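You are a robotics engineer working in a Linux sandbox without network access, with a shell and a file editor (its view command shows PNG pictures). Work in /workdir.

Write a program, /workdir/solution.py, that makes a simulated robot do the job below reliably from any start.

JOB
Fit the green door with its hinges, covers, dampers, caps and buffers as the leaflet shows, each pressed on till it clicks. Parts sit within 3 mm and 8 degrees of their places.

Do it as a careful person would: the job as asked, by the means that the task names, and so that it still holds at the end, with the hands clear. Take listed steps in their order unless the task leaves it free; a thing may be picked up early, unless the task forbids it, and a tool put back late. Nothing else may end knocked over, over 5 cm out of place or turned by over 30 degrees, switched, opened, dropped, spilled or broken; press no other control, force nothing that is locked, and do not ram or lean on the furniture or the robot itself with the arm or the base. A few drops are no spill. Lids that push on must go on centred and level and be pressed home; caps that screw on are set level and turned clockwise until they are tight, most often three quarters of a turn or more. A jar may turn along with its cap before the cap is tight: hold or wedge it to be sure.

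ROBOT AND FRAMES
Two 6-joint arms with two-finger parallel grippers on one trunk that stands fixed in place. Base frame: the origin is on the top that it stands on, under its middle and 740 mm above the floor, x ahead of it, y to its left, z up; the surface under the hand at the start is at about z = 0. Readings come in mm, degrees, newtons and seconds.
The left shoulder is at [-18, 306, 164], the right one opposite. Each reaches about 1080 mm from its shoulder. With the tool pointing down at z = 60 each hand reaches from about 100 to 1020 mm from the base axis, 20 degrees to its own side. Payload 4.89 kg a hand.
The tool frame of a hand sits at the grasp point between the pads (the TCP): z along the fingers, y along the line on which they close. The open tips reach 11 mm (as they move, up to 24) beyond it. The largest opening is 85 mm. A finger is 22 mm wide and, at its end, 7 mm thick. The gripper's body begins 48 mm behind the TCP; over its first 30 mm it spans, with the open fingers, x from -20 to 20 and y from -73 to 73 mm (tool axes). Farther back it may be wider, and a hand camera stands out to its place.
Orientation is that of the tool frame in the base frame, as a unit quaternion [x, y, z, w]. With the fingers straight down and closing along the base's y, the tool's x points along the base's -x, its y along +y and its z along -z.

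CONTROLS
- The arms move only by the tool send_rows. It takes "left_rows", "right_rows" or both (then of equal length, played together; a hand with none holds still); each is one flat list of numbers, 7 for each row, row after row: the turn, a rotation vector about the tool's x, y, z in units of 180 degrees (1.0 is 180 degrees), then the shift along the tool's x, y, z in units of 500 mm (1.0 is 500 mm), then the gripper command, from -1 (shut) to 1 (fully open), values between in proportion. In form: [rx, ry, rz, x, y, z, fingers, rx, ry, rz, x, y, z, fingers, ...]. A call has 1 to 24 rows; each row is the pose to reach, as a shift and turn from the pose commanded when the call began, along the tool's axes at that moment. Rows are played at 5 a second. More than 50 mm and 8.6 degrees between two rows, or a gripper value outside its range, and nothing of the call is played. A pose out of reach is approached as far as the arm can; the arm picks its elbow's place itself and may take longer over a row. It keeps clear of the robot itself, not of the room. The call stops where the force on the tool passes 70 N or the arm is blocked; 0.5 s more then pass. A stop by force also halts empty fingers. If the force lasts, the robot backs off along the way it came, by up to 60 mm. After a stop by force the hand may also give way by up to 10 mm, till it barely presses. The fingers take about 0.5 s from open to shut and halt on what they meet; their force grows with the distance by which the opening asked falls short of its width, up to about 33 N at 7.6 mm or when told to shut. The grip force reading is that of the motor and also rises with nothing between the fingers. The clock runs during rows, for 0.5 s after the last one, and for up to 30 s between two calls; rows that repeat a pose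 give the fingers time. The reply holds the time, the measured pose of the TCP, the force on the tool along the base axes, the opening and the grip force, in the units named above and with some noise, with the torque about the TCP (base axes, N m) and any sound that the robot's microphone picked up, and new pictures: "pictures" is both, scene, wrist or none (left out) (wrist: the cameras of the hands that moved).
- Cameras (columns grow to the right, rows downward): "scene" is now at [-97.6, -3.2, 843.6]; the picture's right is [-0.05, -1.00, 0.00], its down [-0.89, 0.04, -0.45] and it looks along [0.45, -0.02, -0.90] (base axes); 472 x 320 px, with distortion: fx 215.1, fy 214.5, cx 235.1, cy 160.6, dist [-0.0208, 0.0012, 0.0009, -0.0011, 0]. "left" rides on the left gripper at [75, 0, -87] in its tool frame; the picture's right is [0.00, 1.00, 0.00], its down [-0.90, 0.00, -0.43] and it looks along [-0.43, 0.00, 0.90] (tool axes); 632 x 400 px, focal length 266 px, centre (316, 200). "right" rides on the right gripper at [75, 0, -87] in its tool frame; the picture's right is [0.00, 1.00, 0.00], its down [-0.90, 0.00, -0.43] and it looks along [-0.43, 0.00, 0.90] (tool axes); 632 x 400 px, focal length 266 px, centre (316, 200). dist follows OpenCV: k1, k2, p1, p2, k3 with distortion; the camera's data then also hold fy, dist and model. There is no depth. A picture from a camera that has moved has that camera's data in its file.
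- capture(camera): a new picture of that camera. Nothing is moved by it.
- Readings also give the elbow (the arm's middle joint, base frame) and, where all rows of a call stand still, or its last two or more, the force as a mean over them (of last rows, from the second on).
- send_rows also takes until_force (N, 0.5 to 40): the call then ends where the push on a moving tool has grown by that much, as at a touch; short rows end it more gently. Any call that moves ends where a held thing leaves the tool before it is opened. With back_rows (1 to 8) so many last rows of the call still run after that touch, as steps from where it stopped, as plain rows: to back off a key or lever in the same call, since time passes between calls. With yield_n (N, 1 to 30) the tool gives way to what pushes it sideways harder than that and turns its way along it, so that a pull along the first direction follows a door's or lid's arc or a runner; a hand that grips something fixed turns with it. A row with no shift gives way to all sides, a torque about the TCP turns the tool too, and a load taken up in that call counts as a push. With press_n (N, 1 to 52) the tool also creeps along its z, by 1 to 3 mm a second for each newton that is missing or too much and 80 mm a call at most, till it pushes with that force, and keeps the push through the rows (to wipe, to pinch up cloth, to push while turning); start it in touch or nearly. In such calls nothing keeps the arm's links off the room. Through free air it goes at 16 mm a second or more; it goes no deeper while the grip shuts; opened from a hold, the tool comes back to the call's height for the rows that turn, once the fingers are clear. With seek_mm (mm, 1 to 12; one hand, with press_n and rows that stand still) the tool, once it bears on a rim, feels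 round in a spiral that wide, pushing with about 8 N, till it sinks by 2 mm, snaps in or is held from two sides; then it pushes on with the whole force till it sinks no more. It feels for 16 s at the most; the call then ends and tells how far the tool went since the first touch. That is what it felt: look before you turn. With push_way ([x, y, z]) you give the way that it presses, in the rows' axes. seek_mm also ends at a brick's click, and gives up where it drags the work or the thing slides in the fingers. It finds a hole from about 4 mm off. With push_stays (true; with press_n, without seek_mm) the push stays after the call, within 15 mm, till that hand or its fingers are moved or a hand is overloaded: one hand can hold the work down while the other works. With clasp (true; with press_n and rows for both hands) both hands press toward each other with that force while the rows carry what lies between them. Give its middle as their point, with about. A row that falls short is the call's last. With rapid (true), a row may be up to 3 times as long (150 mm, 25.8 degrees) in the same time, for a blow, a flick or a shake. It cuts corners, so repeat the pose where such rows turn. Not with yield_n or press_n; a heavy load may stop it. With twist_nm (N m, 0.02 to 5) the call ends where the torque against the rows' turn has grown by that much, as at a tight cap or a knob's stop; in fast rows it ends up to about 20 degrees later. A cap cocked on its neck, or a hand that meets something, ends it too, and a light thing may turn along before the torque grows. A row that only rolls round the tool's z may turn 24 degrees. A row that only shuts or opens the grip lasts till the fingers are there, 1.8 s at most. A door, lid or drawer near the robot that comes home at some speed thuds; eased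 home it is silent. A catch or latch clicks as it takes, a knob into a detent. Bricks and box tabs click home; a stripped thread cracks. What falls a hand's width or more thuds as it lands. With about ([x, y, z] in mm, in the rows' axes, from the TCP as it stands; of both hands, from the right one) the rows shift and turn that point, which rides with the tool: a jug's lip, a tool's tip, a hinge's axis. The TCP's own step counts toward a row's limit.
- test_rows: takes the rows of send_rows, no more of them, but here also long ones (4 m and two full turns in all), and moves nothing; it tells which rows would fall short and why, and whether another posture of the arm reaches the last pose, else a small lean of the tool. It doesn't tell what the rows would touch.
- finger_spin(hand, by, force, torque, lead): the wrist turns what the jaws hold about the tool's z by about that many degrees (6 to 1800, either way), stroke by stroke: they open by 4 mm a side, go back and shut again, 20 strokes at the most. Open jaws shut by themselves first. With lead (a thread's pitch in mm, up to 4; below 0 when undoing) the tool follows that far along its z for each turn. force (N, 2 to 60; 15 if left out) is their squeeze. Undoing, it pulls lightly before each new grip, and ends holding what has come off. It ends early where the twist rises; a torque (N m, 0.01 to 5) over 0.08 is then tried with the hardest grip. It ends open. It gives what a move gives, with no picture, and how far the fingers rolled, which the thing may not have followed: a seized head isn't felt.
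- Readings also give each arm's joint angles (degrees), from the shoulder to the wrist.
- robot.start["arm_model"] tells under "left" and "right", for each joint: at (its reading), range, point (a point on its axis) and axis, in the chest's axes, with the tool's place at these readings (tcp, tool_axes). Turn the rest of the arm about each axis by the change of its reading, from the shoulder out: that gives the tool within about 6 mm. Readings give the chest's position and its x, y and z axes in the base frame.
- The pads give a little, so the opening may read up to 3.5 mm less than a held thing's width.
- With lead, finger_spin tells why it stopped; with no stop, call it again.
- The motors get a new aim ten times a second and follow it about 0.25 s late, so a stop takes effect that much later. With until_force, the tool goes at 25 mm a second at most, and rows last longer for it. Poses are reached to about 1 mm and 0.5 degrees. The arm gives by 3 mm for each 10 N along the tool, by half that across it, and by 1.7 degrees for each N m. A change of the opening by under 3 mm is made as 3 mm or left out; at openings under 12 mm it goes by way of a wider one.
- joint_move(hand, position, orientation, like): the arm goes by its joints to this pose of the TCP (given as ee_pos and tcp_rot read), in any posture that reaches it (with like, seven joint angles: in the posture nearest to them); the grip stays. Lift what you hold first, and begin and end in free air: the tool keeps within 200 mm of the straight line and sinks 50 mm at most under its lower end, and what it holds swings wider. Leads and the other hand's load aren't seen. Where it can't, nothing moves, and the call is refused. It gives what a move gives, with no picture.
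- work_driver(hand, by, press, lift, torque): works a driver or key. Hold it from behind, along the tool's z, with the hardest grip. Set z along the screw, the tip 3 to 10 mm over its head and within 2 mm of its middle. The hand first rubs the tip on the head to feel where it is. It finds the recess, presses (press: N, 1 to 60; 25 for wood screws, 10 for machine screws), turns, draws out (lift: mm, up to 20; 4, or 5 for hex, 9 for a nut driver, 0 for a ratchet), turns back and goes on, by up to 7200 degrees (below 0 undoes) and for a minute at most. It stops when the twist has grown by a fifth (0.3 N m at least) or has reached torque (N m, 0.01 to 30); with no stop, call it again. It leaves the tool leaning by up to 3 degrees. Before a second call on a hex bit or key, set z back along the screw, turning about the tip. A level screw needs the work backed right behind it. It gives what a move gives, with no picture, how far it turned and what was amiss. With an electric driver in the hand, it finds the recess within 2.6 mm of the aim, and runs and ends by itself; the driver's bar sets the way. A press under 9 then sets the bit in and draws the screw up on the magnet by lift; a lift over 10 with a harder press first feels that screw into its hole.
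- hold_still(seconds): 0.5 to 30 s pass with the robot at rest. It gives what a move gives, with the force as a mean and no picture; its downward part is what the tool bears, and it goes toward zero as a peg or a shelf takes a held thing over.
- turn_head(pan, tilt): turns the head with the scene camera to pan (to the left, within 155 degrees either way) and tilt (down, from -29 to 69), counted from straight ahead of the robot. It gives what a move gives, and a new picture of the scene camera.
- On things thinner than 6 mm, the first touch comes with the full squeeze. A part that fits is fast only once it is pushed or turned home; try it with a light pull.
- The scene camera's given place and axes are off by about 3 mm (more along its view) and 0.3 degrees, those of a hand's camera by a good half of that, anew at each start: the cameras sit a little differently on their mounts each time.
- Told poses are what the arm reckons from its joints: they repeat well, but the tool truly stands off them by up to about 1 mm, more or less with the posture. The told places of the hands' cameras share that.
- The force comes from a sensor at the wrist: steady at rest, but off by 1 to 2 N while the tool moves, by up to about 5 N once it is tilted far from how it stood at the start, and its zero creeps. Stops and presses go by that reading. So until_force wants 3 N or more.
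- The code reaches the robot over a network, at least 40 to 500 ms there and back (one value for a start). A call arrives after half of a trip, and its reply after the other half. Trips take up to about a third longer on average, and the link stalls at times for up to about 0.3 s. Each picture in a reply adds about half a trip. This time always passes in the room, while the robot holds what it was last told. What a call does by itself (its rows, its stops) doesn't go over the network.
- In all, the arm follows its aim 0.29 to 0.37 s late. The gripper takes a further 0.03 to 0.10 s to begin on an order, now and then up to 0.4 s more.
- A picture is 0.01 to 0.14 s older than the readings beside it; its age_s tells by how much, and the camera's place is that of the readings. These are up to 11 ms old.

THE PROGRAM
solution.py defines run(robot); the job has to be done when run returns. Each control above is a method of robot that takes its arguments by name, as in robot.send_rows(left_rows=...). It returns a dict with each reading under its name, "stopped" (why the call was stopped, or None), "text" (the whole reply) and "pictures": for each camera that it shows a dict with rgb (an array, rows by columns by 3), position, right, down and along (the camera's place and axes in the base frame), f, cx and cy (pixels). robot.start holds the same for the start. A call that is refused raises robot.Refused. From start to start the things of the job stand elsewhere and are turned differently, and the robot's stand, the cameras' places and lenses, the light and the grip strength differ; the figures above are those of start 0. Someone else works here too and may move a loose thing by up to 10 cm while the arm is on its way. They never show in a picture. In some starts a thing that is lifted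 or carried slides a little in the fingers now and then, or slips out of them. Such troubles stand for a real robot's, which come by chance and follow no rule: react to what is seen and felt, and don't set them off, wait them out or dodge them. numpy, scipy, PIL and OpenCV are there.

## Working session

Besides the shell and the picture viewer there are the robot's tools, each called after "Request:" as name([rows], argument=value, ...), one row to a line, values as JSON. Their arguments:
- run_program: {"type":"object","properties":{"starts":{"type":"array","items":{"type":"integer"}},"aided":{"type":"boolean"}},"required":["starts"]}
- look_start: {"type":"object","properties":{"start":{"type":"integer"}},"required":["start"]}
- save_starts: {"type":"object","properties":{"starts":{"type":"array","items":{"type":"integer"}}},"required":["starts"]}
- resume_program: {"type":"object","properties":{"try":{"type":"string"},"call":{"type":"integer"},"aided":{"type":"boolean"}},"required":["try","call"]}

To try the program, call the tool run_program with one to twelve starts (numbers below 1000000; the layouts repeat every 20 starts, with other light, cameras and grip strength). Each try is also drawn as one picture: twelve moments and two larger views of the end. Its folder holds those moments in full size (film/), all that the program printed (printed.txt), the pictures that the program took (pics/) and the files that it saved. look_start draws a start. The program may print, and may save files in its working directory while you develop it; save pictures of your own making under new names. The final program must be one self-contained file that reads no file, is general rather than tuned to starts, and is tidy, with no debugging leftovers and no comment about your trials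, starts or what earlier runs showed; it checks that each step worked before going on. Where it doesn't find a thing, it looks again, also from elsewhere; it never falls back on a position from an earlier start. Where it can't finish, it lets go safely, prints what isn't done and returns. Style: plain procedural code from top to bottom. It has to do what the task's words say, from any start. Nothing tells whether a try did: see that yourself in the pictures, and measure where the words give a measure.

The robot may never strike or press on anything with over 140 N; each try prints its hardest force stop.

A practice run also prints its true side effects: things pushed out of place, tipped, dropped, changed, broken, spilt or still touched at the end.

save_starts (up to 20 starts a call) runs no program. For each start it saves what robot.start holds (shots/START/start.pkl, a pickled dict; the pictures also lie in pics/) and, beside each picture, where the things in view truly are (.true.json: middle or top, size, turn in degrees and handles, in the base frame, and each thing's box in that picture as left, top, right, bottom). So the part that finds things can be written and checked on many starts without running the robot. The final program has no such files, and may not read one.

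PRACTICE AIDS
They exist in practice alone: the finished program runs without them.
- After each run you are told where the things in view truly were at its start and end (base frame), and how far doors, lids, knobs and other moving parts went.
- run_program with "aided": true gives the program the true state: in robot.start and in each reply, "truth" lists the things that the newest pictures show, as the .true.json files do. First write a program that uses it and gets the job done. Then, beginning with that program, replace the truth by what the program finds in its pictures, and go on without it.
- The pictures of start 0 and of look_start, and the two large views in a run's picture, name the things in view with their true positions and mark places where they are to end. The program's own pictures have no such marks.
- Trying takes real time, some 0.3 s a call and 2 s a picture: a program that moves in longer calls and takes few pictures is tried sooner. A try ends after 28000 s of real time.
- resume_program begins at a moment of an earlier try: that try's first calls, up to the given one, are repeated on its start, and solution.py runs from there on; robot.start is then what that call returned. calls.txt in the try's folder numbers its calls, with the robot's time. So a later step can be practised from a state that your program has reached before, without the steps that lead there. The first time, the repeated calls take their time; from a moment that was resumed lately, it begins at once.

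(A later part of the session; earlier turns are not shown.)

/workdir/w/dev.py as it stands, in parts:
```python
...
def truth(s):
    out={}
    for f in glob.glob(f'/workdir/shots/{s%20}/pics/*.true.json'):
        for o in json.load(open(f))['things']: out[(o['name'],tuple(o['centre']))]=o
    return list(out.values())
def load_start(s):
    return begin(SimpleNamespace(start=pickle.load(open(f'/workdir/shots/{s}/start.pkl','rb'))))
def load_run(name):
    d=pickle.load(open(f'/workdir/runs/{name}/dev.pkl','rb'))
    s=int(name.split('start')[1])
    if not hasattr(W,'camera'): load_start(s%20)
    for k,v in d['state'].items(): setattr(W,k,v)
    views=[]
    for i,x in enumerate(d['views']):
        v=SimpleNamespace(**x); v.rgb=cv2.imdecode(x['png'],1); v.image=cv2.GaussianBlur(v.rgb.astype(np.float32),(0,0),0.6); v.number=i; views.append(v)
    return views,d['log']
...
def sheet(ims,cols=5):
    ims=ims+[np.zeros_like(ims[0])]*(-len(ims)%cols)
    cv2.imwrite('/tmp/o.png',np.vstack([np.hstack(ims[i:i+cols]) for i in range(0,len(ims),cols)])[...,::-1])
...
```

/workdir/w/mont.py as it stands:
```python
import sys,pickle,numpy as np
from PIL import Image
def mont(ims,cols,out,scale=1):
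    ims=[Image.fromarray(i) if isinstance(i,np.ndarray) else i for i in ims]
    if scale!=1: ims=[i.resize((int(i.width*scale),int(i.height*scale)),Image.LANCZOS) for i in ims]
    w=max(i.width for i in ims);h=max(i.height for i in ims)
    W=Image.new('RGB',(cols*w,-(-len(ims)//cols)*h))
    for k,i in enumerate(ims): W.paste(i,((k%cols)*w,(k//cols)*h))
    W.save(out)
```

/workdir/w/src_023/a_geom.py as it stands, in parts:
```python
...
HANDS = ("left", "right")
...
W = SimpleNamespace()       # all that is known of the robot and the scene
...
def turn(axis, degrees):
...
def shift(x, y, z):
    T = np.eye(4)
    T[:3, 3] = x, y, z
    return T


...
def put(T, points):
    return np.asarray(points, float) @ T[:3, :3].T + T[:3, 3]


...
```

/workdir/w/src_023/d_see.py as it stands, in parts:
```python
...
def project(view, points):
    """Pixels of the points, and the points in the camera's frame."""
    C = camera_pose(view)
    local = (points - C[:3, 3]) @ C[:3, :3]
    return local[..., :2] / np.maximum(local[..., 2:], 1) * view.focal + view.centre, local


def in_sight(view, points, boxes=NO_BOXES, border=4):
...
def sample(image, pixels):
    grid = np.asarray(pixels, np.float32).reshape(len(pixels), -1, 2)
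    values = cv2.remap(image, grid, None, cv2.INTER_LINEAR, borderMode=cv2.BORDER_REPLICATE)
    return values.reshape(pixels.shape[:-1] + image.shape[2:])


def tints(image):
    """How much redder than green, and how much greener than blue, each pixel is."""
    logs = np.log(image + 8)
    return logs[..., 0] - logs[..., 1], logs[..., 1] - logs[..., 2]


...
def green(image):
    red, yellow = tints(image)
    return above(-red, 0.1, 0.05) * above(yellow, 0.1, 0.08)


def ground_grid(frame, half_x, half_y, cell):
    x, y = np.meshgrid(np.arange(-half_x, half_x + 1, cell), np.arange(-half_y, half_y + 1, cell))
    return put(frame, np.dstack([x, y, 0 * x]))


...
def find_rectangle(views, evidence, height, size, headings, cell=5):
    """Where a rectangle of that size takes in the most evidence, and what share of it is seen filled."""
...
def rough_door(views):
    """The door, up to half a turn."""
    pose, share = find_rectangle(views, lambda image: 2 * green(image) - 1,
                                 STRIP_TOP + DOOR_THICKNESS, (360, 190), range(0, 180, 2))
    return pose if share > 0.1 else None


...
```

Request:
run_program(starts=[59,61,62,57,65,85,64,70,76,71,66,79], aided=true)

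```text
start 59: the program ran to its end; ended at 866 s after 499 calls; force stops 0; side effects: none; picture: runs/024_start59/film.png
truly, at the start (base frame, mm): green cupboard door middle [332.0, 80.0, 25.0], turned 87.0 degrees; cup hinge middle [501.0, 432.0, 15.0], turned 60.0 degrees; cup hinge middle [516.0, -201.0, 17.0], turned -59.0 degrees; cup cover middle [237.0, 361.0, 13.0], turned -125.0 degrees; cup cover middle [323.0, -183.0, 13.0], turned 152.0 degrees; hinge damper middle [257.0, 467.0, 20.0], turned 23.0 degrees; hinge damper middle [253.0, -256.0, 20.0], turned 102.0 degrees; arm cap middle [317.0, 392.0, 15.0], turned 27.0 degrees; arm cap middle [332.0, -274.0, 15.0], turned 158.0 degrees; door buffer middle [340.0, -234.0, 16.0], turned 103.0 degrees; leaflet middle [625.0, 90.0, 133.0], turned -90.0 degrees; hinge parts board middle [347.0, 105.0, 13.0], turned -91.0 degrees; cracked rubber mount middle [293.0, -555.0, 28.0], turned -90.0 degrees; new rubber mount middle [293.0, -595.0, 28.0], turned -90.0 degrees; pad plate middle [395.0, -625.0, 5.0], turned -90.0 degrees; spares block middle [225.0, -575.0, 8.0], turned -90.0 degrees
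truly, at the end (base frame, mm): green cupboard door middle [339.0, 79.0, 25.0], turned 84.0 degrees; cup hinge middle [246.0, 203.0, 41.0], turned 84.0 degrees; cup hinge middle [223.0, -26.0, 41.0], turned 84.0 degrees; cup cover middle [286.0, 199.0, 39.0], turned -95.0 degrees; cup cover middle [264.0, -30.0, 39.0], turned 84.0 degrees; hinge damper middle [250.0, 203.0, 58.0], turned 85.0 degrees; hinge damper middle [227.0, -26.0, 58.0], turned 84.0 degrees; arm cap middle [212.0, 206.0, 53.0], turned 84.0 degrees; arm cap middle [190.0, -23.0, 53.0], turned 84.0 degrees; door buffer middle [427.0, 229.0, 34.0], turned -61.0 degrees; door buffer middle [396.0, -86.0, 34.0], turned 52.0 degrees; hinge parts board middle [348.0, 105.0, 13.0], turned -91.0 degrees; leaflet middle [625.0, 90.0, 133.0], turned -90.0 degrees; cracked rubber mount middle [293.0, -555.0, 28.0], turned -90.0 degrees
All parts are fitted.
dev: sim 865.9 real 1646 cpu 113 views 107

start 61: the program ran to its end; ended at 1385 s after 634 calls; force stops 0; side effects: none; picture: runs/024_start61/film.png
truly, at the start (base frame, mm): green cupboard door middle [256.0, 58.0, 25.0], turned -53.0 degrees; cup hinge middle [428.0, 342.0, 26.0], turned 25.0 degrees; cup hinge middle [421.0, -220.0, 26.0], turned 87.0 degrees; cup cover middle [262.0, 431.0, 12.0], turned 46.0 degrees; cup cover middle [161.0, -274.0, 11.0], turned 60.0 degrees; hinge damper middle [443.0, 438.0, 20.0], turned 134.0 degrees; hinge damper middle [198.0, -180.0, 20.0], turned 13.0 degrees; arm cap middle [184.0, 409.0, 15.0], turned 130.0 degrees; leaflet middle [575.0, 40.0, 133.0], turned -90.0 degrees; hinge parts board middle [315.0, 40.0, 13.0], turned -90.0 degrees; leaflet middle [509.0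, -800.0, 133.0], turned -90.0 degrees; pad plate middle [345.0, -675.0, 5.0], turned -90.0 degrees; cracked rubber mount middle [243.0, -605.0, 28.0], turned -90.0 degrees; new rubber mount middle [243.0, -645.0, 28.0], turned -90.0 degrees; cracked rubber mount middle [198.0, -605.0, 28.0], turned -90.0 degrees; new rubber mount middle [198.0, -645.0, 28.0], turned -90.0 degrees
truly, at the end (base frame, mm): green cupboard door middle [255.0, 58.0, 25.0], turned -54.0 degrees; cup hinge middle [272.0, 213.0, 41.0], turned -54.0 degrees; cup cover middle [239.0, 189.0, 39.0], turned -54.0 degrees; hinge damper middle [269.0, 211.0, 58.0], turned -54.0 degrees; arm cap middle [299.0, 233.0, 53.0], turned 127.0 degrees; door buffer middle [103.0, 143.0, 34.0], turned 138.0 degrees; hinge parts board middle [317.0, 40.0, 13.0], turned -90.0 degrees; leaflet middle [575.0, 40.0, 133.0], turned -90.0 degrees
Setback: the damper has slipped from the fingers.
All parts are fitted.
dev: sim 1384.7 real 2586 cpu 123 views 127

start 62: the program ran to its end; ended at 1044 s after 586 calls; force stops 0; side effects: none; picture: runs/024_start62/film.png
truly, at the start (base frame, mm): green cupboard door middle [314.0, 52.0, 25.0], turned 94.0 degrees; cup hinge middle [279.0, -210.0, 22.0], turned 101.0 degrees; cup cover middle [331.0, 477.0, 12.0], turned -63.0 degrees; cup cover middle [348.0, -303.0, 12.0], turned -59.0 degrees; hinge damper middle [484.0, 473.0, 20.0], turned -117.0 degrees; hinge damper middle [504.0, -246.0, 20.0], turned 125.0 degrees; arm cap middle [266.0, 293.0, 15.0], turned -90.0 degrees; arm cap middle [473.0, -316.0, 13.0], turned -24.0 degrees; door buffer middle [382.0, 432.0, 16.0], turned -165.0 degrees; door buffer middle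 [504.0, -79.0, 16.0], turned 114.0 degrees; cracked rubber mount middle [293.0, -555.0, 28.0], turned -90.0 degrees; new rubber mount middle [293.0, -595.0, 28.0], turned -90.0 degrees; pad plate middle [395.0, -625.0, 5.0], turned -90.0 degrees; leaflet middle [559.0, -750.0, 133.0], turned -90.0 degrees; spares block middle [225.0, -575.0, 8.0], turned -90.0 degrees
truly, at the end (base frame, mm): green cupboard door middle [314.0, 52.0, 25.0], turned 94.0 degrees; cup hinge middle [218.0, -71.0, 41.0], turned 95.0 degrees; cup hinge middle [200.0, 158.0, 41.0], turned 95.0 degrees; cup cover middle [259.0, -68.0, 39.0], turned 94.0 degrees; cup cover middle [241.0, 162.0, 39.0], turned 94.0 degrees; hinge damper middle [204.0, 159.0, 58.0], turned 95.0 degrees; hinge damper middle [222.0, -71.0, 58.0], turned 95.0 degrees; arm cap middle [185.0, -74.0, 53.0], turned -86.0 degrees; arm cap middle [167.0, 156.0, 53.0], turned -85.0 degrees; door buffer middle [399.0, -100.0, 34.0], turned -37.0 degrees; door buffer middle [375.0, 215.0, 34.0], turned 83.0 degrees; hinge parts board middle [366.0, 90.0, 13.0], turned -90.0 degrees
Setback: the fingers were stopped on the way to the hinge.
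All parts are fitted.
dev: sim 1043.7 real 1969 cpu 134 views 113

start 57: the program ran to its end; ended at 176 s after 110 calls; force stops 0; side effects: none; picture: runs/024_start57/film.png
truly, at the start (base frame, mm): green cupboard door middle [303.0, 60.0, 22.0], turned 173.0 degrees; cup hinge middle [192.0, 261.0, 16.0], turned 146.0 degrees; cup hinge middle [268.0, -202.0, 22.0], turned -116.0 degrees; cup cover middle [228.0, 229.0, 13.0], turned -122.0 degrees; cup cover middle [225.0, -280.0, 12.0], turned 18.0 degrees; hinge damper middle [346.0, 266.0, 20.0], turned -117.0 degrees; hinge damper middle [297.0, -317.0, 20.0], turned -68.0 degrees; arm cap middle [521.0, 255.0, 10.0], turned -165.0 degrees; arm cap middle [501.0, -343.0, 15.0], turned -11.0 degrees; door buffer middle [282.0, 352.0, 16.0], turned 96.0 degrees; door buffer middle [298.0, -362.0, 16.0], turned -178.0 degrees; hinge parts board middle [365.0, -10.0, 13.0], turned -90.0 degrees; leaflet middle [625.0, -10.0, 133.0], turned -90.0 degrees; cracked rubber mount middle [293.0, -655.0, 28.0], turned -90.0 degrees; new rubber mount middle [293.0, -695.0, 28.0], turned -90.0 degrees; pad plate middle [395.0, -725.0, 5.0], turned -90.0 degrees
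truly, at the end (base frame, mm): green cupboard door middle [303.0, 60.0, 22.0], turned 173.0 degrees; cup hinge middle [192.0, 261.0, 16.0], turned 146.0 degrees; cup hinge middle [268.0, -202.0, 22.0], turned -116.0 degrees; cup cover middle [228.0, 229.0, 13.0], turned -122.0 degrees; cup cover middle [225.0, -280.0, 12.0], turned 18.0 degrees; hinge damper middle [346.0, 266.0, 20.0], turned -117.0 degrees; hinge damper middle [297.0, -317.0, 20.0], turned -68.0 degrees; arm cap middle [521.0, 255.0, 10.0], turned -165.0 degrees; arm cap middle [501.0, -343.0, 15.0], turned -11.0 degrees; door buffer middle [282.0, 352.0, 16.0], turned 96.0 degrees; door buffer middle [298.0, -362.0, 16.0], turned -178.0 degrees; cracked rubber mount middle [203.0, -655.0, 28.0], turned -90.0 degrees; hinge parts board middle [365.0, -10.0, 13.0], turned -90.0 degrees; spares block middle [225.0, -675.0, 8.0], turned -90.0 degrees; pad plate middle [395.0, -725.0, 5.0], turned -90.0 degrees; leaflet middle [625.0, -10.0, 133.0], turned -90.0 degrees
Setback: the door can't be found.
Setback: the door can't be found.
Not fitted: hinge, hinge, cover, cover, damper, damper, cap, cap, buffer, buffer.
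dev: sim 175.1 real 251 cpu 11 views 54

start 65: the program ran to its end; ended at 929 s after 531 calls; force stops 0; side effects: none; picture: runs/024_start65/film.png
truly, at the start (base frame, mm): green cupboard door middle [293.0, 101.0, 25.0], turned 97.0 degrees; cup hinge middle [453.0, 348.0, 32.0], turned -90.0 degrees; cup hinge middle [453.0, -168.0, 32.0], turned -90.0 degrees; cup cover middle [501.0, -310.0, 11.0], turned 148.0 degrees; hinge damper middle [495.0, 418.0, 20.0], turned -99.0 degrees; hinge damper middle [364.0, -218.0, 20.0], turned 66.0 degrees; arm cap middle [344.0, -285.0, 15.0], turned -132.0 degrees; leaflet middle [625.0, 90.0, 133.0], turned -90.0 degrees; hinge parts board middle [365.0, 90.0, 13.0], turned -90.0 degrees; leaflet middle [559.0, -750.0, 133.0], turned -90.0 degrees; pad plate middle [395.0, -625.0, 5.0], turned -90.0 degrees
truly, at the end (base frame, mm): green cupboard door middle [293.0, 105.0, 25.0], turned 98.0 degrees; cup hinge middle [205.0, -24.0, 39.0], turned 98.0 degrees; cup hinge middle [172.0, 204.0, 34.0], turned 98.0 degrees; cup cover middle [213.0, 210.0, 34.0], turned 98.0 degrees; cup cover middle [245.0, -18.0, 39.0], turned 97.0 degrees; hinge damper middle [175.0, 205.0, 51.0], turned 98.0 degrees; hinge damper middle [208.0, -23.0, 56.0], turned 98.0 degrees; arm cap middle [139.0, 200.0, 45.0], turned 98.0 degrees; arm cap middle [171.0, -28.0, 50.0], turned 99.0 degrees; door buffer middle [472.0, 491.0, 16.0], turned -10.0 degrees; door buffer middle [258.0, -167.0, 16.0], turned 130.0 degrees; leaflet middle [625.0, 90.0, 133.0], turned -90.0 degrees; hinge parts board middle [366.0, 90.0, 13.0], turned -90.0 degrees
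Setback: the hinge has not clicked.
Setback: the damper or the door has shifted.
Setback: the cap or the door has shifted.
Setback: the cap does not sit at its place.
Setback: a cap is not where it was thought to be.
Setback: neither hand can get a view of [552. 168.   9.].
Setback: neither hand can get a view of [552. 168.   9.].
Setback: neither hand can get a view of [552. 168.   9.].
Setback: neither hand can get a view of [552. 168.   9.].
Setback: neither hand can get a view of [552. 168.   9.].
Setback: neither hand can get a view of [552. 168.   9.].
Setback: neither hand can get a view of [552. 168.   9.].
Setback: neither hand can get a view of [552. 168.   9.].
Setback: neither hand can get a view of [552. 168.   9.].
Setback: neither hand can get a view of [552. 168.   9.].
Setback: neither hand can get a view of [552. 168.   9.].
Setback: neither hand can get a view of [552. 168.   9.].
Setback: neither hand can get a view of [552. 168.   9.].
Setback: neither hand can get a view of [552. 168.   9.].
Setback: neither hand can get a view of [552. 168.   9.].
Setback: neither hand can get a view of [552. 168.   9.].
Setback: neither hand can get a view of [552. 168.   9.].
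Setback: neither hand can get a view of [552. 168.   9.].
Setback: neither hand can get a view of [552. 168.   9.].
Setback: neither hand can get a view of [552. 168.   9.].
Setback: neither hand can get a view of [552. 168.   9.].
Setback: neither hand can get a view of [552. 168.   9.].
Setback: neither hand can get a view of [552. 168.   9.].
Setback: neither hand can get a view of [552. 168.   9.].
Setback: neither hand can get a view of [552. 168.   9.].
Setback: neither hand can get a view of [552. 168.   9.].
Setback: neither hand can get a view of [552. 168.   9.].
Setback: neither hand can get a view of [552. 168.   9.].
Setback: neither hand can get a view of [552. 168.   9.].
Setback: neither hand can get a view of [552. 168.   9.].
Setback: neither hand can get a view of [552. 168.   9.].
Setback: neither hand can get a view of [552. 168.   9.].
Setback: neither hand can get a view of [552. 168.   9.].
Setback: neither hand can get a view of [552. 168.   9.].
Not fitted: cap, buffer, buffer.
dev: sim 928.6 real 1832 cpu 82 views 120

start 85: the program ran to its end; ended at 973 s after 531 calls; force stops 0; side effects: none; picture: runs/024_start85/film.png
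truly, at the start (base frame, mm): green cupboard door middle [293.0, 101.0, 25.0], turned 97.0 degrees; cup hinge middle [453.0, 348.0, 32.0], turned -90.0 degrees; cup hinge middle [453.0, -168.0, 32.0], turned -90.0 degrees; cup cover middle [280.0, 472.0, 13.0], turned 159.0 degrees; cup cover middle [501.0, -310.0, 11.0], turned 148.0 degrees; hinge damper middle [495.0, 418.0, 20.0], turned -99.0 degrees; hinge damper middle [364.0, -218.0, 20.0], turned 66.0 degrees; arm cap middle [359.0, 447.0, 15.0], turned -175.0 degrees; arm cap middle [344.0, -285.0, 15.0], turned -132.0 degrees; door buffer middle [471.0, 491.0, 16.0], turned -9.0 degrees; pad plate middle [395.0, -625.0, 5.0], turned -90.0 degrees; leaflet middle [559.0, -750.0, 133.0], turned -90.0 degrees; spares block middle [225.0, -575.0, 8.0], turned -90.0 degrees
truly, at the end (base frame, mm): green cupboard door middle [294.0, 105.0, 25.0], turned 97.0 degrees; cup hinge middle [203.0, -22.0, 39.0], turned 97.0 degrees; cup cover middle [215.0, 212.0, 34.0], turned 97.0 degrees; cup cover middle [244.0, -16.0, 39.0], turned 98.0 degrees; hinge damper middle [178.0, 207.0, 51.0], turned 97.0 degrees; hinge damper middle [207.0, -21.0, 56.0], turned 97.0 degrees; arm cap middle [141.0, 203.0, 45.0], turned -83.0 degrees; arm cap middle [170.0, -26.0, 50.0], turned -83.0 degrees; door buffer middle [472.0, 492.0, 16.0], turned -9.0 degrees; door buffer middle [258.0, -166.0, 16.0], turned 130.0 degrees; hinge parts board middle [366.0, 91.0, 13.0], turned -90.0 degrees; leaflet middle [625.0, 90.0, 133.0], turned -90.0 degrees; cracked rubber mount middle [248.0, -555.0, 28.0], turned -90.0 degrees; cracked rubber mount middle [203.0, -555.0, 28.0], turned -90.0 degrees; spares block middle [225.0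, -575.0, 8.0], turned -90.0 degrees; new rubber mount middle [248.0, -595.0, 28.0], turned -90.0 degrees
Setback: a damper is not where it was thought to be.
Setback: the cap or the door has shifted.
Setback: the cap has slipped from the fingers.
Setback: the cap does not sit at its place.
Setback: a cap is not where it was thought to be.
Setback: a cap is not where it was thought to be.
Setback: neither hand can get a view of [601.  -9.  10.].
Setback: neither hand can get a view of [601.  -9.  10.].
Setback: neither hand can get a view of [601.  -9.  10.].
Setback: neither hand can get a view of [601.  -9.  10.].
Setback: neither hand can get a view of [601.  -9.  10.].
Setback: neither hand can get a view of [601.  -9.  10.].
Setback: neither hand can get a view of [601.  -9.  10.].
Setback: neither hand can get a view of [601.  -9.  10.].
Setback: neither hand can get a view of [601.  -9.  10.].
Setback: neither hand can get a view of [601.  -9.  10.].
Setback: neither hand can get a view of [601.  -9.  10.].
Setback: neither hand can get a view of [601.  -9.  10.].
Setback: neither hand can get a view of [601.  -9.  10.].
Setback: neither hand can get a view of [601.  -9.  10.].
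Setback: neither hand can get a view of [601.  -9.  10.].
Setback: neither hand can get a view of [601.  -9.  10.].
Setback: neither hand can get a view of [601.  -9.  10.].
Setback: neither hand can get a view of [601.  -9.  10.].
Setback: neither hand can get a view of [601.  -9.  10.].
Setback: neither hand can get a view of [601.  -9.  10.].
Setback: neither hand can get a view of [601.  -9.  10.].
Setback: neither hand can get a view of [601.  -9.  10.].
Setback: neither hand can get a view of [601.  -9.  10.].
Setback: neither hand can get a view of [601.  -9.  10.].
Setback: neither hand can get a view of [601.  -9.  10.].
Setback: neither hand can get a view of [601.  -9.  10.].
Setback: neither hand can get a view of [601.  -9.  10.].
Setback: neither hand can get a view of [601.  -9.  10.].
Setback: neither hand can get a view of [601.  -9.  10.].
Setback: neither hand can get a view of [601.  -9.  10.].
Setback: neither hand can get a view of [601.  -9.  10.].
Setback: neither hand can get a view of [601.  -9.  10.].
Not fitted: cap, buffer, buffer.
dev: sim 972.4 real 1842 cpu 88 views 141

start 64: the program ran to its end; ended at 1163 s after 685 calls; force stops 0; side effects: none; picture: runs/024_start64/film.png
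truly, at the start (base frame, mm): green cupboard door middle [309.0, 162.0, 22.0], turned -168.0 degrees; cup hinge middle [387.0, 482.0, 22.0], turned 153.0 degrees; cup hinge middle [479.0, -274.0, 26.0], turned 129.0 degrees; cup cover middle [511.0, 358.0, 12.0], turned -48.0 degrees; cup cover middle [246.0, -258.0, 13.0], turned 50.0 degrees; hinge damper middle [301.0, -154.0, 20.0], turned 144.0 degrees; arm cap middle [314.0, 382.0, 15.0], turned -22.0 degrees; arm cap middle [232.0, -139.0, 15.0], turned 103.0 degrees; door buffer middle [524.0, 446.0, 7.0], turned 17.0 degrees; pad plate middle [395.0, -625.0, 5.0], turned -90.0 degrees; leaflet middle [559.0, -750.0, 133.0], turned -90.0 degrees; spares block middle [225.0, -575.0, 8.0], turned -90.0 degrees
truly, at the end (base frame, mm): green cupboard door middle [316.0, 163.0, 22.0], turned -168.0 degrees; cup hinge middle [226.0, 35.0, 34.0], turned -168.0 degrees; cup cover middle [218.0, 75.0, 34.0], turned 12.0 degrees; hinge damper middle [450.0, 88.0, 51.0], turned -167.0 degrees; hinge damper middle [226.0, 38.0, 51.0], turned -167.0 degrees; arm cap middle [458.0, 51.0, 45.0], turned 13.0 degrees; arm cap middle [233.0, 1.0, 45.0], turned -167.0 degrees; door buffer middle [146.0, 199.0, 35.0], turned -111.0 degrees; leaflet middle [625.0, 90.0, 133.0], turned -90.0 degrees; hinge parts board middle [368.0, 93.0, 13.0], turned -90.0 degrees; cracked rubber mount middle [293.0, -555.0, 28.0], turned -90.0 degrees
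Setback: the cover is no longer as it was seen.
Setback: a cover is not where it was thought to be.
Setback: the cover does not sit at its place.
All parts are fitted.
dev: sim 1163.0 real 2364 cpu 113 views 131

start 70: the program ran to its end; ended at 1251 s after 630 calls; force stops 0; side effects: none; picture: runs/024_start70/film.png
truly, at the start (base frame, mm): green cupboard door middle [248.0, -1.0, 22.0], turned 175.0 degrees; cup hinge middle [257.0, 307.0, 24.0], turned 12.0 degrees; cup hinge middle [403.0, -268.0, 32.0], turned -90.0 degrees; cup cover middle [246.0, 376.0, 13.0], turned 139.0 degrees; hinge damper middle [384.0, 408.0, 12.0], turned -106.0 degrees; hinge damper middle [284.0, -296.0, 20.0], turned -138.0 degrees; arm cap middle [456.0, 357.0, 15.0], turned -112.0 degrees; arm cap middle [280.0, -358.0, 15.0], turned -105.0 degrees; door buffer middle [422.0, -348.0, 16.0], turned 136.0 degrees; leaflet middle [575.0, -10.0, 133.0], turned -90.0 degrees; hinge parts board middle [315.0, -10.0, 13.0], turned -90.0 degrees; pad plate middle [345.0, -725.0, 5.0], turned -90.0 degrees; leaflet middle [509.0, -850.0, 133.0], turned -90.0 degrees; spares block middle [175.0, -675.0, 8.0], turned -90.0 degrees
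truly, at the end (base frame, mm): green cupboard door middle [251.0, -4.0, 22.0], turned 176.0 degrees; cup hinge middle [357.0, -118.0, 34.0], turned 176.0 degrees; cup hinge middle [128.0, -100.0, 34.0], turned 176.0 degrees; cup cover middle [131.0, -59.0, 34.0], turned 176.0 degrees; cup cover middle [360.0, -77.0, 34.0], turned 176.0 degrees; hinge damper middle [128.0, -97.0, 51.0], turned 175.0 degrees; hinge damper middle [358.0, -114.0, 52.0], turned 176.0 degrees; arm cap middle [355.0, -151.0, 46.0], turned -4.0 degrees; arm cap middle [125.0, -134.0, 46.0], turned -5.0 degrees; door buffer middle [99.0, 81.0, 34.0], turned 28.0 degrees; leaflet middle [575.0, -10.0, 133.0], turned -90.0 degrees; hinge parts board middle [316.0, -10.0, 13.0], turned -90.0 degrees
Setback: the hinge is not seen to lie on its seat.
Setback: the right arm did not get where it was sent: it fell short.
All parts are fitted.
dev: sim 1251.3 real 2345 cpu 134 views 121

start 76: the program ran to its end; ended at 1400 s after 755 calls; force stops 0; side effects: none; picture: runs/024_start76/film.png
truly, at the start (base frame, mm): green cupboard door middle [326.0, 183.0, 22.0], turned 7.0 degrees; cup hinge middle [531.0, 479.0, 17.0], turned -21.0 degrees; cup hinge middle [255.0, -253.0, 22.0], turned -73.0 degrees; cup cover middle [240.0, 454.0, 12.0], turned -19.0 degrees; cup cover middle [295.0, -158.0, 13.0], turned 172.0 degrees; hinge damper middle [224.0, 334.0, 20.0], turned 10.0 degrees; hinge damper middle [494.0, -199.0, 20.0], turned -58.0 degrees; arm cap middle [365.0, 501.0, 10.0], turned 151.0 degrees; arm cap middle [213.0, -97.0, 10.0], turned -23.0 degrees; door buffer middle [505.0, 3.0, 16.0], turned 28.0 degrees; leaflet middle [625.0, 90.0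, 133.0], turned -90.0 degrees; hinge parts board middle [365.0, 90.0, 13.0], turned -90.0 degrees
truly, at the end (base frame, mm): green cupboard door middle [331.0, 185.0, 22.0], turned 6.0 degrees; cup hinge middle [205.0, 276.0, 43.0], turned 6.0 degrees; cup hinge middle [434.0, 301.0, 43.0], turned 6.0 degrees; cup cover middle [210.0, 236.0, 39.0], turned 6.0 degrees; cup cover middle [438.0, 260.0, 39.0], turned 6.0 degrees; hinge damper middle [206.0, 272.0, 60.0], turned 7.0 degrees; hinge damper middle [434.0, 296.0, 60.0], turned 6.0 degrees; arm cap middle [202.0, 309.0, 57.0], turned -174.0 degrees; arm cap middle [430.0, 334.0, 57.0], turned -174.0 degrees; door buffer middle [288.0, 284.0, 16.0], turned 97.0 degrees; door buffer middle [181.0, 95.0, 29.0], turned -35.0 degrees; hinge parts board middle [369.0, 93.0, 13.0], turned -90.0 degrees; leaflet middle [625.0, 90.0, 133.0], turned -90.0 degrees
Setback: a cap is not where it was thought to be.
Setback: the fingers did not shut rightly on the buffer.
Setback: a buffer is not where it was thought to be.
Setback: a buffer is not where it was thought to be.
Setback: a buffer is not where it was thought to be.
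Setback: a buffer is not where it was thought to be.
Setback: a buffer can't be found.
Setback: neither hand can get a view of [583. 242.  21.].
Setback: neither hand can get a view of [583. 242.  21.].
Setback: neither hand can get a view of [583. 242.  21.].
Setback: neither hand can get a view of [583. 242.  21.].
Setback: neither hand can get a view of [583. 242.  21.].
Setback: neither hand can get a view of [583. 242.  21.].
Setback: neither hand can get a view of [583. 242.  21.].
Setback: neither hand can get a view of [583. 242.  21.].
Setback: neither hand can get a view of [583. 242.  21.].
Setback: neither hand can get a view of [583. 242.  21.].
Setback: neither hand can get a view of [583. 242.  21.].
Setback: neither hand can get a view of [583. 242.  21.].
Setback: neither hand can get a view of [583. 242.  21.].
Setback: neither hand can get a view of [583. 242.  21.].
Setback: neither hand can get a view of [583. 242.  21.].
Setback: neither hand can get a view of [583. 242.  21.].
Setback: neither hand can get a view of [583. 242.  21.].
Setback: neither hand can get a view of [583. 242.  21.].
Setback: neither hand can get a view of [583. 242.  21.].
Setback: neither hand can get a view of [583. 242.  21.].
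Setback: neither hand can get a view of [583. 242.  21.].
Setback: neither hand can get a view of [583. 242.  21.].
Setback: neither hand can get a view of [583. 242.  21.].
Setback: neither hand can get a view of [583. 242.  21.].
Setback: neither hand can get a view of [583. 242.  21.].
Setback: neither hand can get a view of [583. 242.  21.].
Setback: neither hand can get a view of [583. 242.  21.].
Not fitted: buffer.
dev: sim 1399.6 real 2681 cpu 186 views 186

start 71: the program ran to its end; ended at 1355 s after 619 calls; force stops 0; side effects: none; picture: runs/024_start71/film.png
truly, at the start (base frame, mm): green cupboard door middle [257.0, 41.0, 22.0], turned -166.0 degrees; cup hinge middle [407.0, 291.0, 26.0], turned 110.0 degrees; cup hinge middle [400.0, -256.0, 32.0], turned -90.0 degrees; cup cover middle [163.0, 322.0, 11.0], turned -119.0 degrees; cup cover middle [192.0, -236.0, 13.0], turned -15.0 degrees; hinge damper middle [470.0, 391.0, 14.0], turned -167.0 degrees; arm cap middle [256.0, 382.0, 15.0], turned 159.0 degrees; arm cap middle [317.0, -366.0, 15.0], turned -147.0 degrees; leaflet middle [575.0, -10.0, 133.0], turned -90.0 degrees; hinge parts board middle [313.0, 2.0, 13.0], turned -90.0 degrees; pad plate middle [345.0, -725.0, 5.0], turned -90.0 degrees; leaflet middle [509.0, -850.0, 133.0], turned -90.0 degrees; spares block middle [175.0, -675.0, 8.0], turned -90.0 degrees
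truly, at the end (base frame, mm): green cupboard door middle [259.0, 43.0, 22.0], turned -166.0 degrees; cup hinge middle [396.0, -32.0, 34.0], turned -166.0 degrees; cup hinge middle [173.0, -87.0, 34.0], turned -166.0 degrees; cup cover middle [386.0, 7.0, 34.0], turned -166.0 degrees; cup cover middle [163.0, -47.0, 34.0], turned 14.0 degrees; hinge damper middle [172.0, -84.0, 51.0], turned -166.0 degrees; hinge damper middle [395.0, -29.0, 51.0], turned -167.0 degrees; arm cap middle [181.0, -120.0, 45.0], turned 14.0 degrees; arm cap middle [404.0, -65.0, 45.0], turned 15.0 degrees; door buffer middle [89.0, 76.0, 35.0], turned 4.0 degrees; door buffer middle [396.0, 151.0, 35.0], turned -138.0 degrees; leaflet middle [575.0, -10.0, 133.0], turned -90.0 degrees; hinge parts board middle [315.0, 3.0, 13.0], turned -90.0 degrees
Setback: the right arm did not get where it was sent: it fell short.
All parts are fitted.
dev: sim 1354.7 real 2446 cpu 121 views 118

start 66: the program ran to its end; ended at 1051 s after 544 calls; force stops 0; side effects: none; picture: runs/024_start66/film.png
truly, at the start (base frame, mm): green cupboard door middle [306.0, 82.0, 22.0], turned 6.0 degrees; cup hinge middle [231.0, 360.0, 22.0], turned -4.0 degrees; cup hinge middle [360.0, -204.0, 22.0], turned -169.0 degrees; cup cover middle [501.0, 444.0, 12.0], turned 179.0 degrees; cup cover middle [221.0, -214.0, 12.0], turned 180.0 degrees; hinge damper middle [335.0, 379.0, 20.0], turned 28.0 degrees; hinge damper middle [275.0, -266.0, 20.0], turned 146.0 degrees; arm cap middle [516.0, 346.0, 12.0], turned 89.0 degrees; arm cap middle [217.0, -114.0, 15.0], turned 134.0 degrees; door buffer middle [474.0, 391.0, 16.0], turned 9.0 degrees; leaflet middle [625.0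, 90.0, 133.0], turned -90.0 degrees; hinge parts board middle [357.0, 104.0, 13.0], turned -90.0 degrees; leaflet middle [559.0, -750.0, 133.0], turned -90.0 degrees; pad plate middle [395.0, -625.0, 5.0], turned -90.0 degrees
truly, at the end (base frame, mm): green cupboard door middle [307.0, 80.0, 22.0], turned 5.0 degrees; cup hinge middle [183.0, 174.0, 34.0], turned 5.0 degrees; cup cover middle [187.0, 134.0, 34.0], turned 5.0 degrees; cup cover middle [416.0, 155.0, 34.0], turned -175.0 degrees; hinge damper middle [183.0, 171.0, 51.0], turned 5.0 degrees; arm cap middle [180.0, 208.0, 46.0], turned -175.0 degrees; door buffer middle [471.0, 22.0, 34.0], turned 133.0 degrees; door buffer middle [156.0, -7.0, 34.0], turned 58.0 degrees; leaflet middle [625.0, 90.0, 133.0], turned -90.0 degrees; hinge parts board middle [358.0, 104.0, 13.0], turned -90.0 degrees; cracked rubber mount middle [293.0, -555.0, 28.0], turned -90.0 degrees
All parts are fitted.
dev: sim 1050.7 real 1908 cpu 111 views 111

start 79: the program ran to its end; ended at 1110 s after 509 calls; force stops 0; side effects: none; picture: runs/024_start79/film.png
truly, at the start (base frame, mm): green cupboard door middle [332.0, 80.0, 25.0], turned 87.0 degrees; cup hinge middle [501.0, 432.0, 15.0], turned 60.0 degrees; cup hinge middle [516.0, -201.0, 17.0], turned -59.0 degrees; cup cover middle [237.0, 361.0, 13.0], turned -125.0 degrees; cup cover middle [323.0, -183.0, 13.0], turned 152.0 degrees; hinge damper middle [257.0, 467.0, 20.0], turned 23.0 degrees; hinge damper middle [253.0, -256.0, 20.0], turned 102.0 degrees; arm cap middle [317.0, 392.0, 15.0], turned 27.0 degrees; arm cap middle [332.0, -274.0, 15.0], turned 158.0 degrees; door buffer middle [340.0, -234.0, 16.0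], turned 103.0 degrees; leaflet middle [625.0, 90.0, 133.0], turned -90.0 degrees; pad plate middle [395.0, -625.0, 5.0], turned -90.0 degrees; leaflet middle [559.0, -750.0, 133.0], turned -90.0 degrees; hinge parts board middle [347.0, 105.0, 13.0], turned -91.0 degrees
truly, at the end (base frame, mm): green cupboard door middle [339.0, 80.0, 25.0], turned 85.0 degrees; cup hinge middle [245.0, 203.0, 41.0], turned 85.0 degrees; cup hinge middle [225.0, -26.0, 41.0], turned 85.0 degrees; cup cover middle [286.0, 200.0, 39.0], turned -95.0 degrees; cup cover middle [265.0, -29.0, 39.0], turned -94.0 degrees; hinge damper middle [249.0, 203.0, 58.0], turned 86.0 degrees; hinge damper middle [229.0, -26.0, 58.0], turned 85.0 degrees; arm cap middle [211.0, 206.0, 53.0], turned 85.0 degrees; arm cap middle [191.0, -23.0, 53.0], turned 85.0 degrees; door buffer middle [398.0, -84.0, 34.0], turned -89.0 degrees; hinge parts board middle [349.0, 105.0, 13.0], turned -91.0 degrees; leaflet middle [625.0, 90.0, 133.0], turned -90.0 degrees; cracked rubber mount middle [293.0, -555.0, 28.0], turned -90.0 degrees
Setback: a buffer is not where it was thought to be.
All parts are fitted.
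dev: sim 1110.2 real 2059 cpu 150 views 110
```

```bash
cd /workdir; sed -n '/^def tints/,/^def edges_seen/p;/^def rough_board/,$p' src/d_see.py | grep -v "^$" | sed -n 1,200p | awk '/^def edges_seen/{exit} {print}'; sed -n '/^def ground_grid/,$p' src/d_see.py | head -5; grep -n "^def " src/d_see.py; python3 - <<'P'
exec(open('/workdir/w/dev.py').read())
views,log=load_run('024_start57')
ims=[cv2.resize(v.rgb,(316,200)) for v in views[:2]+views[6:8]+views[12:14]]
st=cv2.imread(sorted(glob.glob('/workdir/runs/024_start57/film/*'))[0])
sheet(ims,3)
P
```

```text
def tints(image):
    """How much redder than green, and how much greener than blue, each pixel is."""
    logs = np.log(image + 8)
    return logs[..., 0] - logs[..., 1], logs[..., 1] - logs[..., 2]
def above(value, limit, width):
    return np.clip((value - limit) / width + 0.5, 0, 1)
def wood(image):
    red, yellow = tints(image)
    return above(red, 0.07, 0.05) * above(yellow, 0.27, 0.1)
def green(image):
    red, yellow = tints(image)
    return above(-red, 0.1, 0.05) * above(yellow, 0.1, 0.08)
def ground_grid(frame, half_x, half_y, cell):
    x, y = np.meshgrid(np.arange(-half_x, half_x + 1, cell), np.arange(-half_y, half_y + 1, cell))
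    return put(frame, np.dstack([x, y, 0 * x]))
def from_above(view, grid, image=None):
    """What a view shows at the points of a grid, and which of them it sees."""
    sparse = grid[::4, ::4]
    seen = in_sight(view, sparse.reshape(-1, 3)).reshape(sparse.shape[:2]).astype(np.uint8)
    seen = cv2.resize(cv2.erode(seen, np.ones((2, 2))), grid.shape[1::-1], interpolation=cv2.INTER_NEAREST)
    return sample(view.image if image is None else image, project(view, grid)[0]), seen
def find_rectangle(views, evidence, height, size, headings, cell=5):
    """Where a rectangle of that size takes in the most evidence, and what share of it is seen filled."""
    area = shift(380, 0, height)
    grid = ground_grid(area, 450, 750, cell)
    total, weights = 0, 0.05
    for view in views:
        image, seen = from_above(view, grid)
        weight = seen * (1.0 if view.camera in HANDS else 0.3)
        total, weights = total + weight * evidence(image), weights + weight
    votes = (total / weights).astype(np.float32)
    best = (-np.inf, None)
    for degrees in headings:
        kernel = np.zeros((size[0] // cell + 25,) * 2, np.float32)
        outline = put(turn(Z, degrees), CUBE * (size[0] / 2, size[1] / 2, 0))[:, :2] / cell + len(kernel) // 2
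        cv2.fillConvexPoly(kernel, cv2.convexHull(np.round(outline * 16).astype(np.int32)), 1, shift=4)
        scores = cv2.filter2D(votes, -1, kernel / kernel.sum(), borderType=cv2.BORDER_CONSTANT)
        if scores.max() > best[0]:
            best = scores.max(), shift(*grid[scores > scores.max() - 0.002].mean(0)) @ turn(Z, degrees)
    return best[1], best[0]
def rough_board(views):
def rough_board(views):
    """The board, which lies across in front of the robot."""
    """The board, which lies across in front of the robot."""
    pose, share = find_rectangle(views, lambda image: 2 * wood(image) + 1.1 * green(image) - 1,
    pose, share = find_rectangle(views, lambda image: 2 * wood(image) + 1.1 * green(image) - 1,
                                 BOARD_TOP, (800, 300), np.arange(-96, -83, 2))
                                 BOARD_TOP, (800, 300), np.arange(-96, -83, 2))
    return shift(0, 0, -BOARD_TOP) @ pose if share > 0.04 else None
    return shift(0, 0, -BOARD_TOP) @ pose if share > 0.04 else None
def rough_door(views):
def rough_door(views):
    """The door, up to half a turn."""
    """The door, up to half a turn."""
    pose, share = find_rectangle(views, lambda image: 2 * green(image) - 1,
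    pose, share = find_rectangle(views, lambda image: 2 * green(image) - 1,
                                 STRIP_TOP + DOOR_THICKNESS, (360, 190), range(0, 180, 2))
                                 STRIP_TOP + DOOR_THICKNESS, (360, 190), range(0, 180, 2))
    return pose if share > 0.1 else None
    return pose if share > 0.1 else None
# ---------------------------------------------------------------- fitting shapes to pictures
# ---------------------------------------------------------------- fitting shapes to pictures
def ground_grid(frame, half_x, half_y, cell):
    x, y = np.meshgrid(np.arange(-half_x, half_x + 1, cell), np.arange(-half_y, half_y + 1, cell))
    return put(frame, np.dstack([x, y, 0 * x]))


3:def make_view(camera, picture):
28:def take_view(camera):
32:def camera_pose(view):
36:def project(view, points):
43:def in_sight(view, points, boxes=NO_BOXES, border=4):
57:def sample(image, pixels):
63:def tints(image):
69:def above(value, limit, width):
73:def wood(image):
78:def green(image):
83:def ground_grid(frame, half_x, half_y, cell):
88:def from_above(view, grid, image=None):
96:def find_rectangle(views, evidence, height, size, headings, cell=5):
117:def rough_board(views):
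124:def rough_door(views):
133:def edges_seen(model, pose, view, boxes=NO_BOXES, quick=False):
157:def edge_lines(model, pose, view, edges):
165:def edge_offsets(model, pose, view, edges, reach):
192:def nudge(step):
201:def fit(model, pose, views, reaches=COARSE, boxes=NO_BOXES, hold=None, axes=None, calibrate=False):
```

View /tmp/o.png

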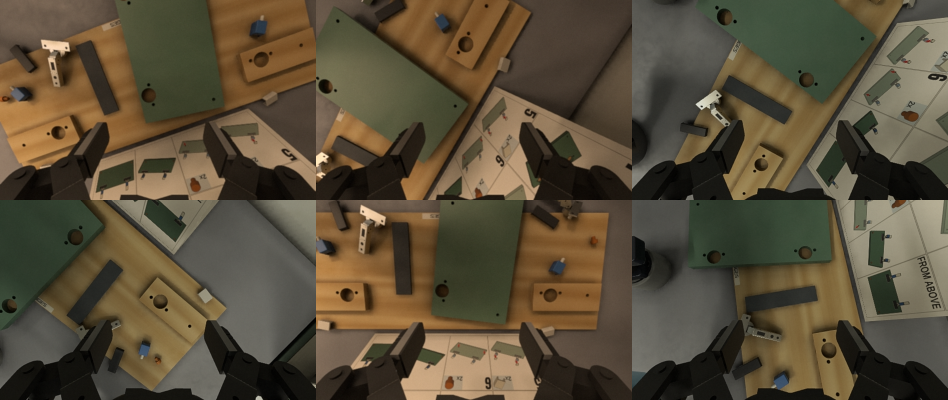

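```bash
cd /workdir; sed -n 1,62p src/d_see.py; grep -a "take_stock" runs/02*/log.txt | sed -E 's/.*runs.(02._start[0-9]+).*gains/\1/' | python3 -c "
import sys,re,numpy as np
g=np.array([[float(x) for x in re.findall(r'[\d.]+',l.split(' ',1)[1])] for l in sys.stdin]).reshape(-1,3)
print(len(g),np.log(g[:,0]).std().round(3),np.log(g[:,2]).std().round(3),np.sort(np.log(g[:,0])).round(2)[[0,1,2,30,-3,-2,-1]],np.sort(np.log(g[:,2])).round(2)[[0,1,2,30,-3,-2,-1]])"
python3 - <<'P'
exec(open('/workdir/w/dev.py').read())
views,log=load_run('024_start57')
door=shift(303,60,31)@turn(Z,173); board=shift(365,-10,9)@turn(Z,-90)
for cam in HANDS:
  for nm,g in (('door',ground_grid(door,160,80,10)),('wood',ground_grid(board@shift(300,-60,0),80,60,10)),('wood',ground_grid(board@shift(-300,-60,0),80,60,10))):
    g=g.reshape(-1,3); c=np.concatenate([sample(v.image,project(v,g[in_sight(v,g)])[0]) for v in views[:12] if v.camera==cam and in_sight(v,g).any()] or [np.ones((1,3))])
    print(cam,nm,np.median(tints(c),1),np.median(c,0))
print(rough_door(views[:12]), find_rectangle(views[:12], lambda image: 2 * green(image) - 1,34,(360,190),range(0,180,2))[1], W.board[:3,3])
P
```

```text
# ---------------------------------------------------------------- pictures

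def make_view(camera, picture):
    """A picture with its camera, and the parts of the robot that may stand in its way."""
    told = shift(*picture["position"])
    u, _, v = np.linalg.svd(np.array([picture["right"], picture["down"], picture["along"]]).T)
    told[:3, :3] = u @ v
    focal = np.array([picture["f"], picture.get("fy", picture["f"])])
    centre = np.array([picture["cx"], picture["cy"]]) - 0.5
    rgb = (picture["rgb"] * W.gains[camera]).round().clip(0, 255).astype(np.uint8)
    if picture.get("dist") is not None:
        lens = np.array([[focal[0], 0, centre[0]], [0, focal[1], centre[1]], [0, 0, 1]])
        rgb = cv2.undistort(rgb, lens, np.array(picture["dist"], float))
    boxes, balls = [HEAD_POST[:3]], []
    for hand in HANDS:
        boxes.append(tool_pose(hand) @ gripper_boxes(opening(hand))[:11 if hand == camera else None])
        middles, radii = standing_balls(hand)
        balls.append(np.c_[middles, radii][:np.sum(LINK_OF < (3 if hand == camera else 5))])
    for hand in HANDS:
        if W.load[hand] is not None:
            boxes.append(tool_pose(hand) @ W.load[hand].in_hand @ MODELS[W.load[hand].kind].boxes)
    return SimpleNamespace(camera=camera, bare=np.concatenate(boxes[:3]), told=told, focal=focal, centre=centre,
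                           rgb=rgb, image=cv2.GaussianBlur(rgb.astype(np.float32), (0, 0), 0.6),
                           boxes=np.concatenate(boxes), balls=np.concatenate(balls),
                           tool=tool_pose(camera) if camera in HANDS else None)


def take_view(camera):
    return make_view(camera, note(W.robot.capture(camera=camera))["pictures"][camera])


def camera_pose(view):
    return W.rise @ view.told @ W.mount[view.camera]


def project(view, points):
    """Pixels of the points, and the points in the camera's frame."""
    C = camera_pose(view)
    local = (points - C[:3, 3]) @ C[:3, :3]
    return local[..., :2] / np.maximum(local[..., 2:], 1) * view.focal + view.centre, local


def in_sight(view, points, boxes=NO_BOXES, border=4):
    pixels, local = project(view, points)
    size = np.array(view.rgb.shape[1::-1])
    seen = (local[:, Z] > 20) & (pixels > border).all(1) & (pixels < size - border).all(1)
    eye = camera_pose(view)[:3, 3]
    seen[seen] = ~behind_boxes(points[seen], eye, np.concatenate([view.boxes, boxes]))
    rays, middles = points[seen] - eye, view.balls[:, :3] - eye
    length = norm(rays, axis=1)[:, None]
    along = rays @ middles.T / length
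    nearest = along.clip(0, length)
    seen[seen] = ((middles ** 2).sum(1) - nearest * (2 * along - nearest) > view.balls[:, 3] ** 2).all(1)
    return seen


def sample(image, pixels):
    grid = np.asarray(pixels, np.float32).reshape(len(pixels), -1, 2)
    values = cv2.remap(image, grid, None, cv2.INTER_LINEAR, borderMode=cv2.BORDER_REPLICATE)
    return values.reshape(pixels.shape[:-1] + image.shape[2:])


66 0.037 0.038 [-0.11 -0.09 -0.07 -0.01  0.06  0.06  0.06] [-0.07 -0.07 -0.07  0.    0.07  0.07  0.08]
left door [-0.01  0.33] [82.5  84.2  58.26]
left wood [0.31 0.51] [141.23 101.85  59.63]
left wood [0.33 0.54] [127.7   89.48  48.92]
right door [-0.22  0.26] [56.56 72.22 53.39]
right wood [0.18 0.45] [119.93  97.85  60.79]
right wood [0. 0.] [1. 1. 1.]
None 0.00091655354 [366.42  -8.25   0.  ]
```

```bash
cd /workdir; cat > /tmp/r1.py <<'P'
exec(open('/workdir/w/dev.py').read())
rows=[]
for name in sorted(n for n in os.listdir('runs') if n[:3] in('021','022','023','024')):
    if not os.path.exists(f'runs/{name}/dev.pkl'): continue
    d=pickle.load(open(f'runs/{name}/dev.pkl','rb'))
    if not hasattr(W,'camera'): load_start(0)
    st=d['state']; W.mount=st['mount']; W.rise=st['rise']; board=st['board']
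    for cam in HANDS:
        vs=[SimpleNamespace(**x) for x in d['views'][:12] if x['camera']==cam]
        F=[];Tb=[];Wd=[]
        for v in vs:
            v.rgb=cv2.imdecode(v.png,1); im=cv2.GaussianBlur(v.rgb.astype(np.float32),(0,0),1.5)
            pts=put(v.tool,np.array([(x,s*(v.opening/2+y),z) for s in(-1,1) for x in(10,) for y in (2,4,6,8) for z in range(-30,0,3)],float))
            F.append(sample(im,project(v,pts)[0]))
            g=ground_grid(board@shift(0,-200,0),350,30,10).reshape(-1,3); g=g[in_sight(v,g)]
            if len(g): Tb.append(sample(im,project(v,g)[0]))
            g=np.concatenate([ground_grid(board@shift(s*310,-60,9),70,60,10).reshape(-1,3) for s in(-1,1)]); g=g[in_sight(v,g)]
            if len(g): Wd.append(sample(im,project(v,g)[0]))
        f,t,w=(np.median(tints(np.concatenate(a)),1) if a else np.full(2,np.nan) for a in (F,Tb,Wd))
        rows.append(np.r_[f,t,w,np.median(np.concatenate(F))])
        if abs(w[0]-0.18)>0.07 or abs(w[1]-.45)>0.09: print(name,cam,rows[-1])
R=np.array(rows); R=R[~np.isnan(R).any(1)]; print(len(R),R.mean(0),R.std(0))
print('wood-finger',(R[:,4:6]-R[:,:2]).std(0),'wood-table',(R[:,4:6]-R[:,2:4]).std(0),np.polyfit(R[:,0],R[:,4],1),np.polyfit(R[:,1],R[:,5],1))
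P
python3 /tmp/r1.py
```

```text
022_start27 right [ 0.14  0.2   0.12  0.13  0.28  0.5  53.88]
023_start40 left [ 0.12  0.14  0.11  0.09  0.27  0.46 54.33]
023_start43 right [-0.01  0.07 -0.03 -0.02  0.13  0.34 46.84]
024_start57 left [ 0.18  0.23  0.15  0.21  0.32  0.54 47.88]
024_start70 left [-0.01  0.05 -0.03  0.01  0.14  0.35 58.78]
024_start85 left [-0.03  0.03 -0.05 -0.02  0.12  0.35 71.62]
68 [ 0.04  0.13  0.02  0.06  0.18  0.42 53.1 ] [ 0.04  0.04  0.04  0.04  0.04  0.04 10.45]
wood-finger [0.01 0.02] wood-table [0.01 0.01] [0.99 0.14] [0.87 0.32]
```

```bash
cd /workdir; ls runs/024_start57/pics | head -8; cat > /tmp/r2.py <<'P'
exec(open('/workdir/w/dev.py').read())
def grey(im):
    t=np.array(tints(cv2.GaussianBlur(im.astype(np.float32),(0,0),1.5)[::4,::4])).reshape(2,-1).T
    m=np.array([0.03,0.08])
    for r in (0.25,0.18,0.12,0.1):
        near=t[norm(t-m,axis=1)<r]; m=np.median(near,0)
    return m,len(near)/len(t)
rows={c:[] for c in ('scene',*HANDS)}
for s in range(20):
    vs=load_start(s); b=[o for o in truth(s) if 'parts board' in o['name']][0]; board=shift(*b['centre'][:2],0)@turn(Z,b['yaw'])
    g=np.concatenate([ground_grid(board@shift(k*310,-60,9),70,60,10).reshape(-1,3) for k in(-1,1)])
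    for v in vs:
        m,sh=grey(v.rgb); gg=g[in_sight(v,g)]
        w=np.median(tints(sample(v.image,project(v,gg)[0])),1) if len(gg)>20 else np.full(2,np.nan)
        pts=None if v.tool is None else put(v.tool,np.array([(10,k*(42.5+y),z) for k in(-1,1) for y in (2,4,6,8) for z in range(-30,0,3)],float))
        f=np.full(2,np.nan) if pts is None else np.median(tints(sample(v.image,project(v,pts)[0])),1)
        rows[v.camera].append(np.r_[m,sh,w,f])
for c,R in rows.items():
    R=np.array(R); print(c,'grey',R[:,:3].mean(0),R[:,:3].std(0),'wood',np.nanstd(R[:,3:5],0),'wood-grey',np.nanmean(R[:,3:5]-R[:,:2],0),np.nanstd(R[:,3:5]-R[:,:2],0),'fing-grey',np.nanmean(R[:,5:]-R[:,:2],0),np.nanstd(R[:,5:]-R[:,:2],0))
P
python3 /tmp/r2.py 2>&1 | grep -v Warn
```

```text
000_left.json
000_left.png
000_right.json
000_right.png
000_scene.json
000_scene.png
002_left.json
002_left.png
Traceback (most recent call last):
  File "/tmp/r2.py", line 10, in <module>
    vs=load_start(s); b=[o for o in truth(s) if 'parts board' in o['name']][0]; board=shift(*b['centre'][:2],0)@turn(Z,b['yaw'])
                        ~~~~~~~~~~~~~~~~~~~~~~~~~~~~~~~~~~~~~~~~~~~~~~~~~~~^^^
IndexError: list index out of range
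```

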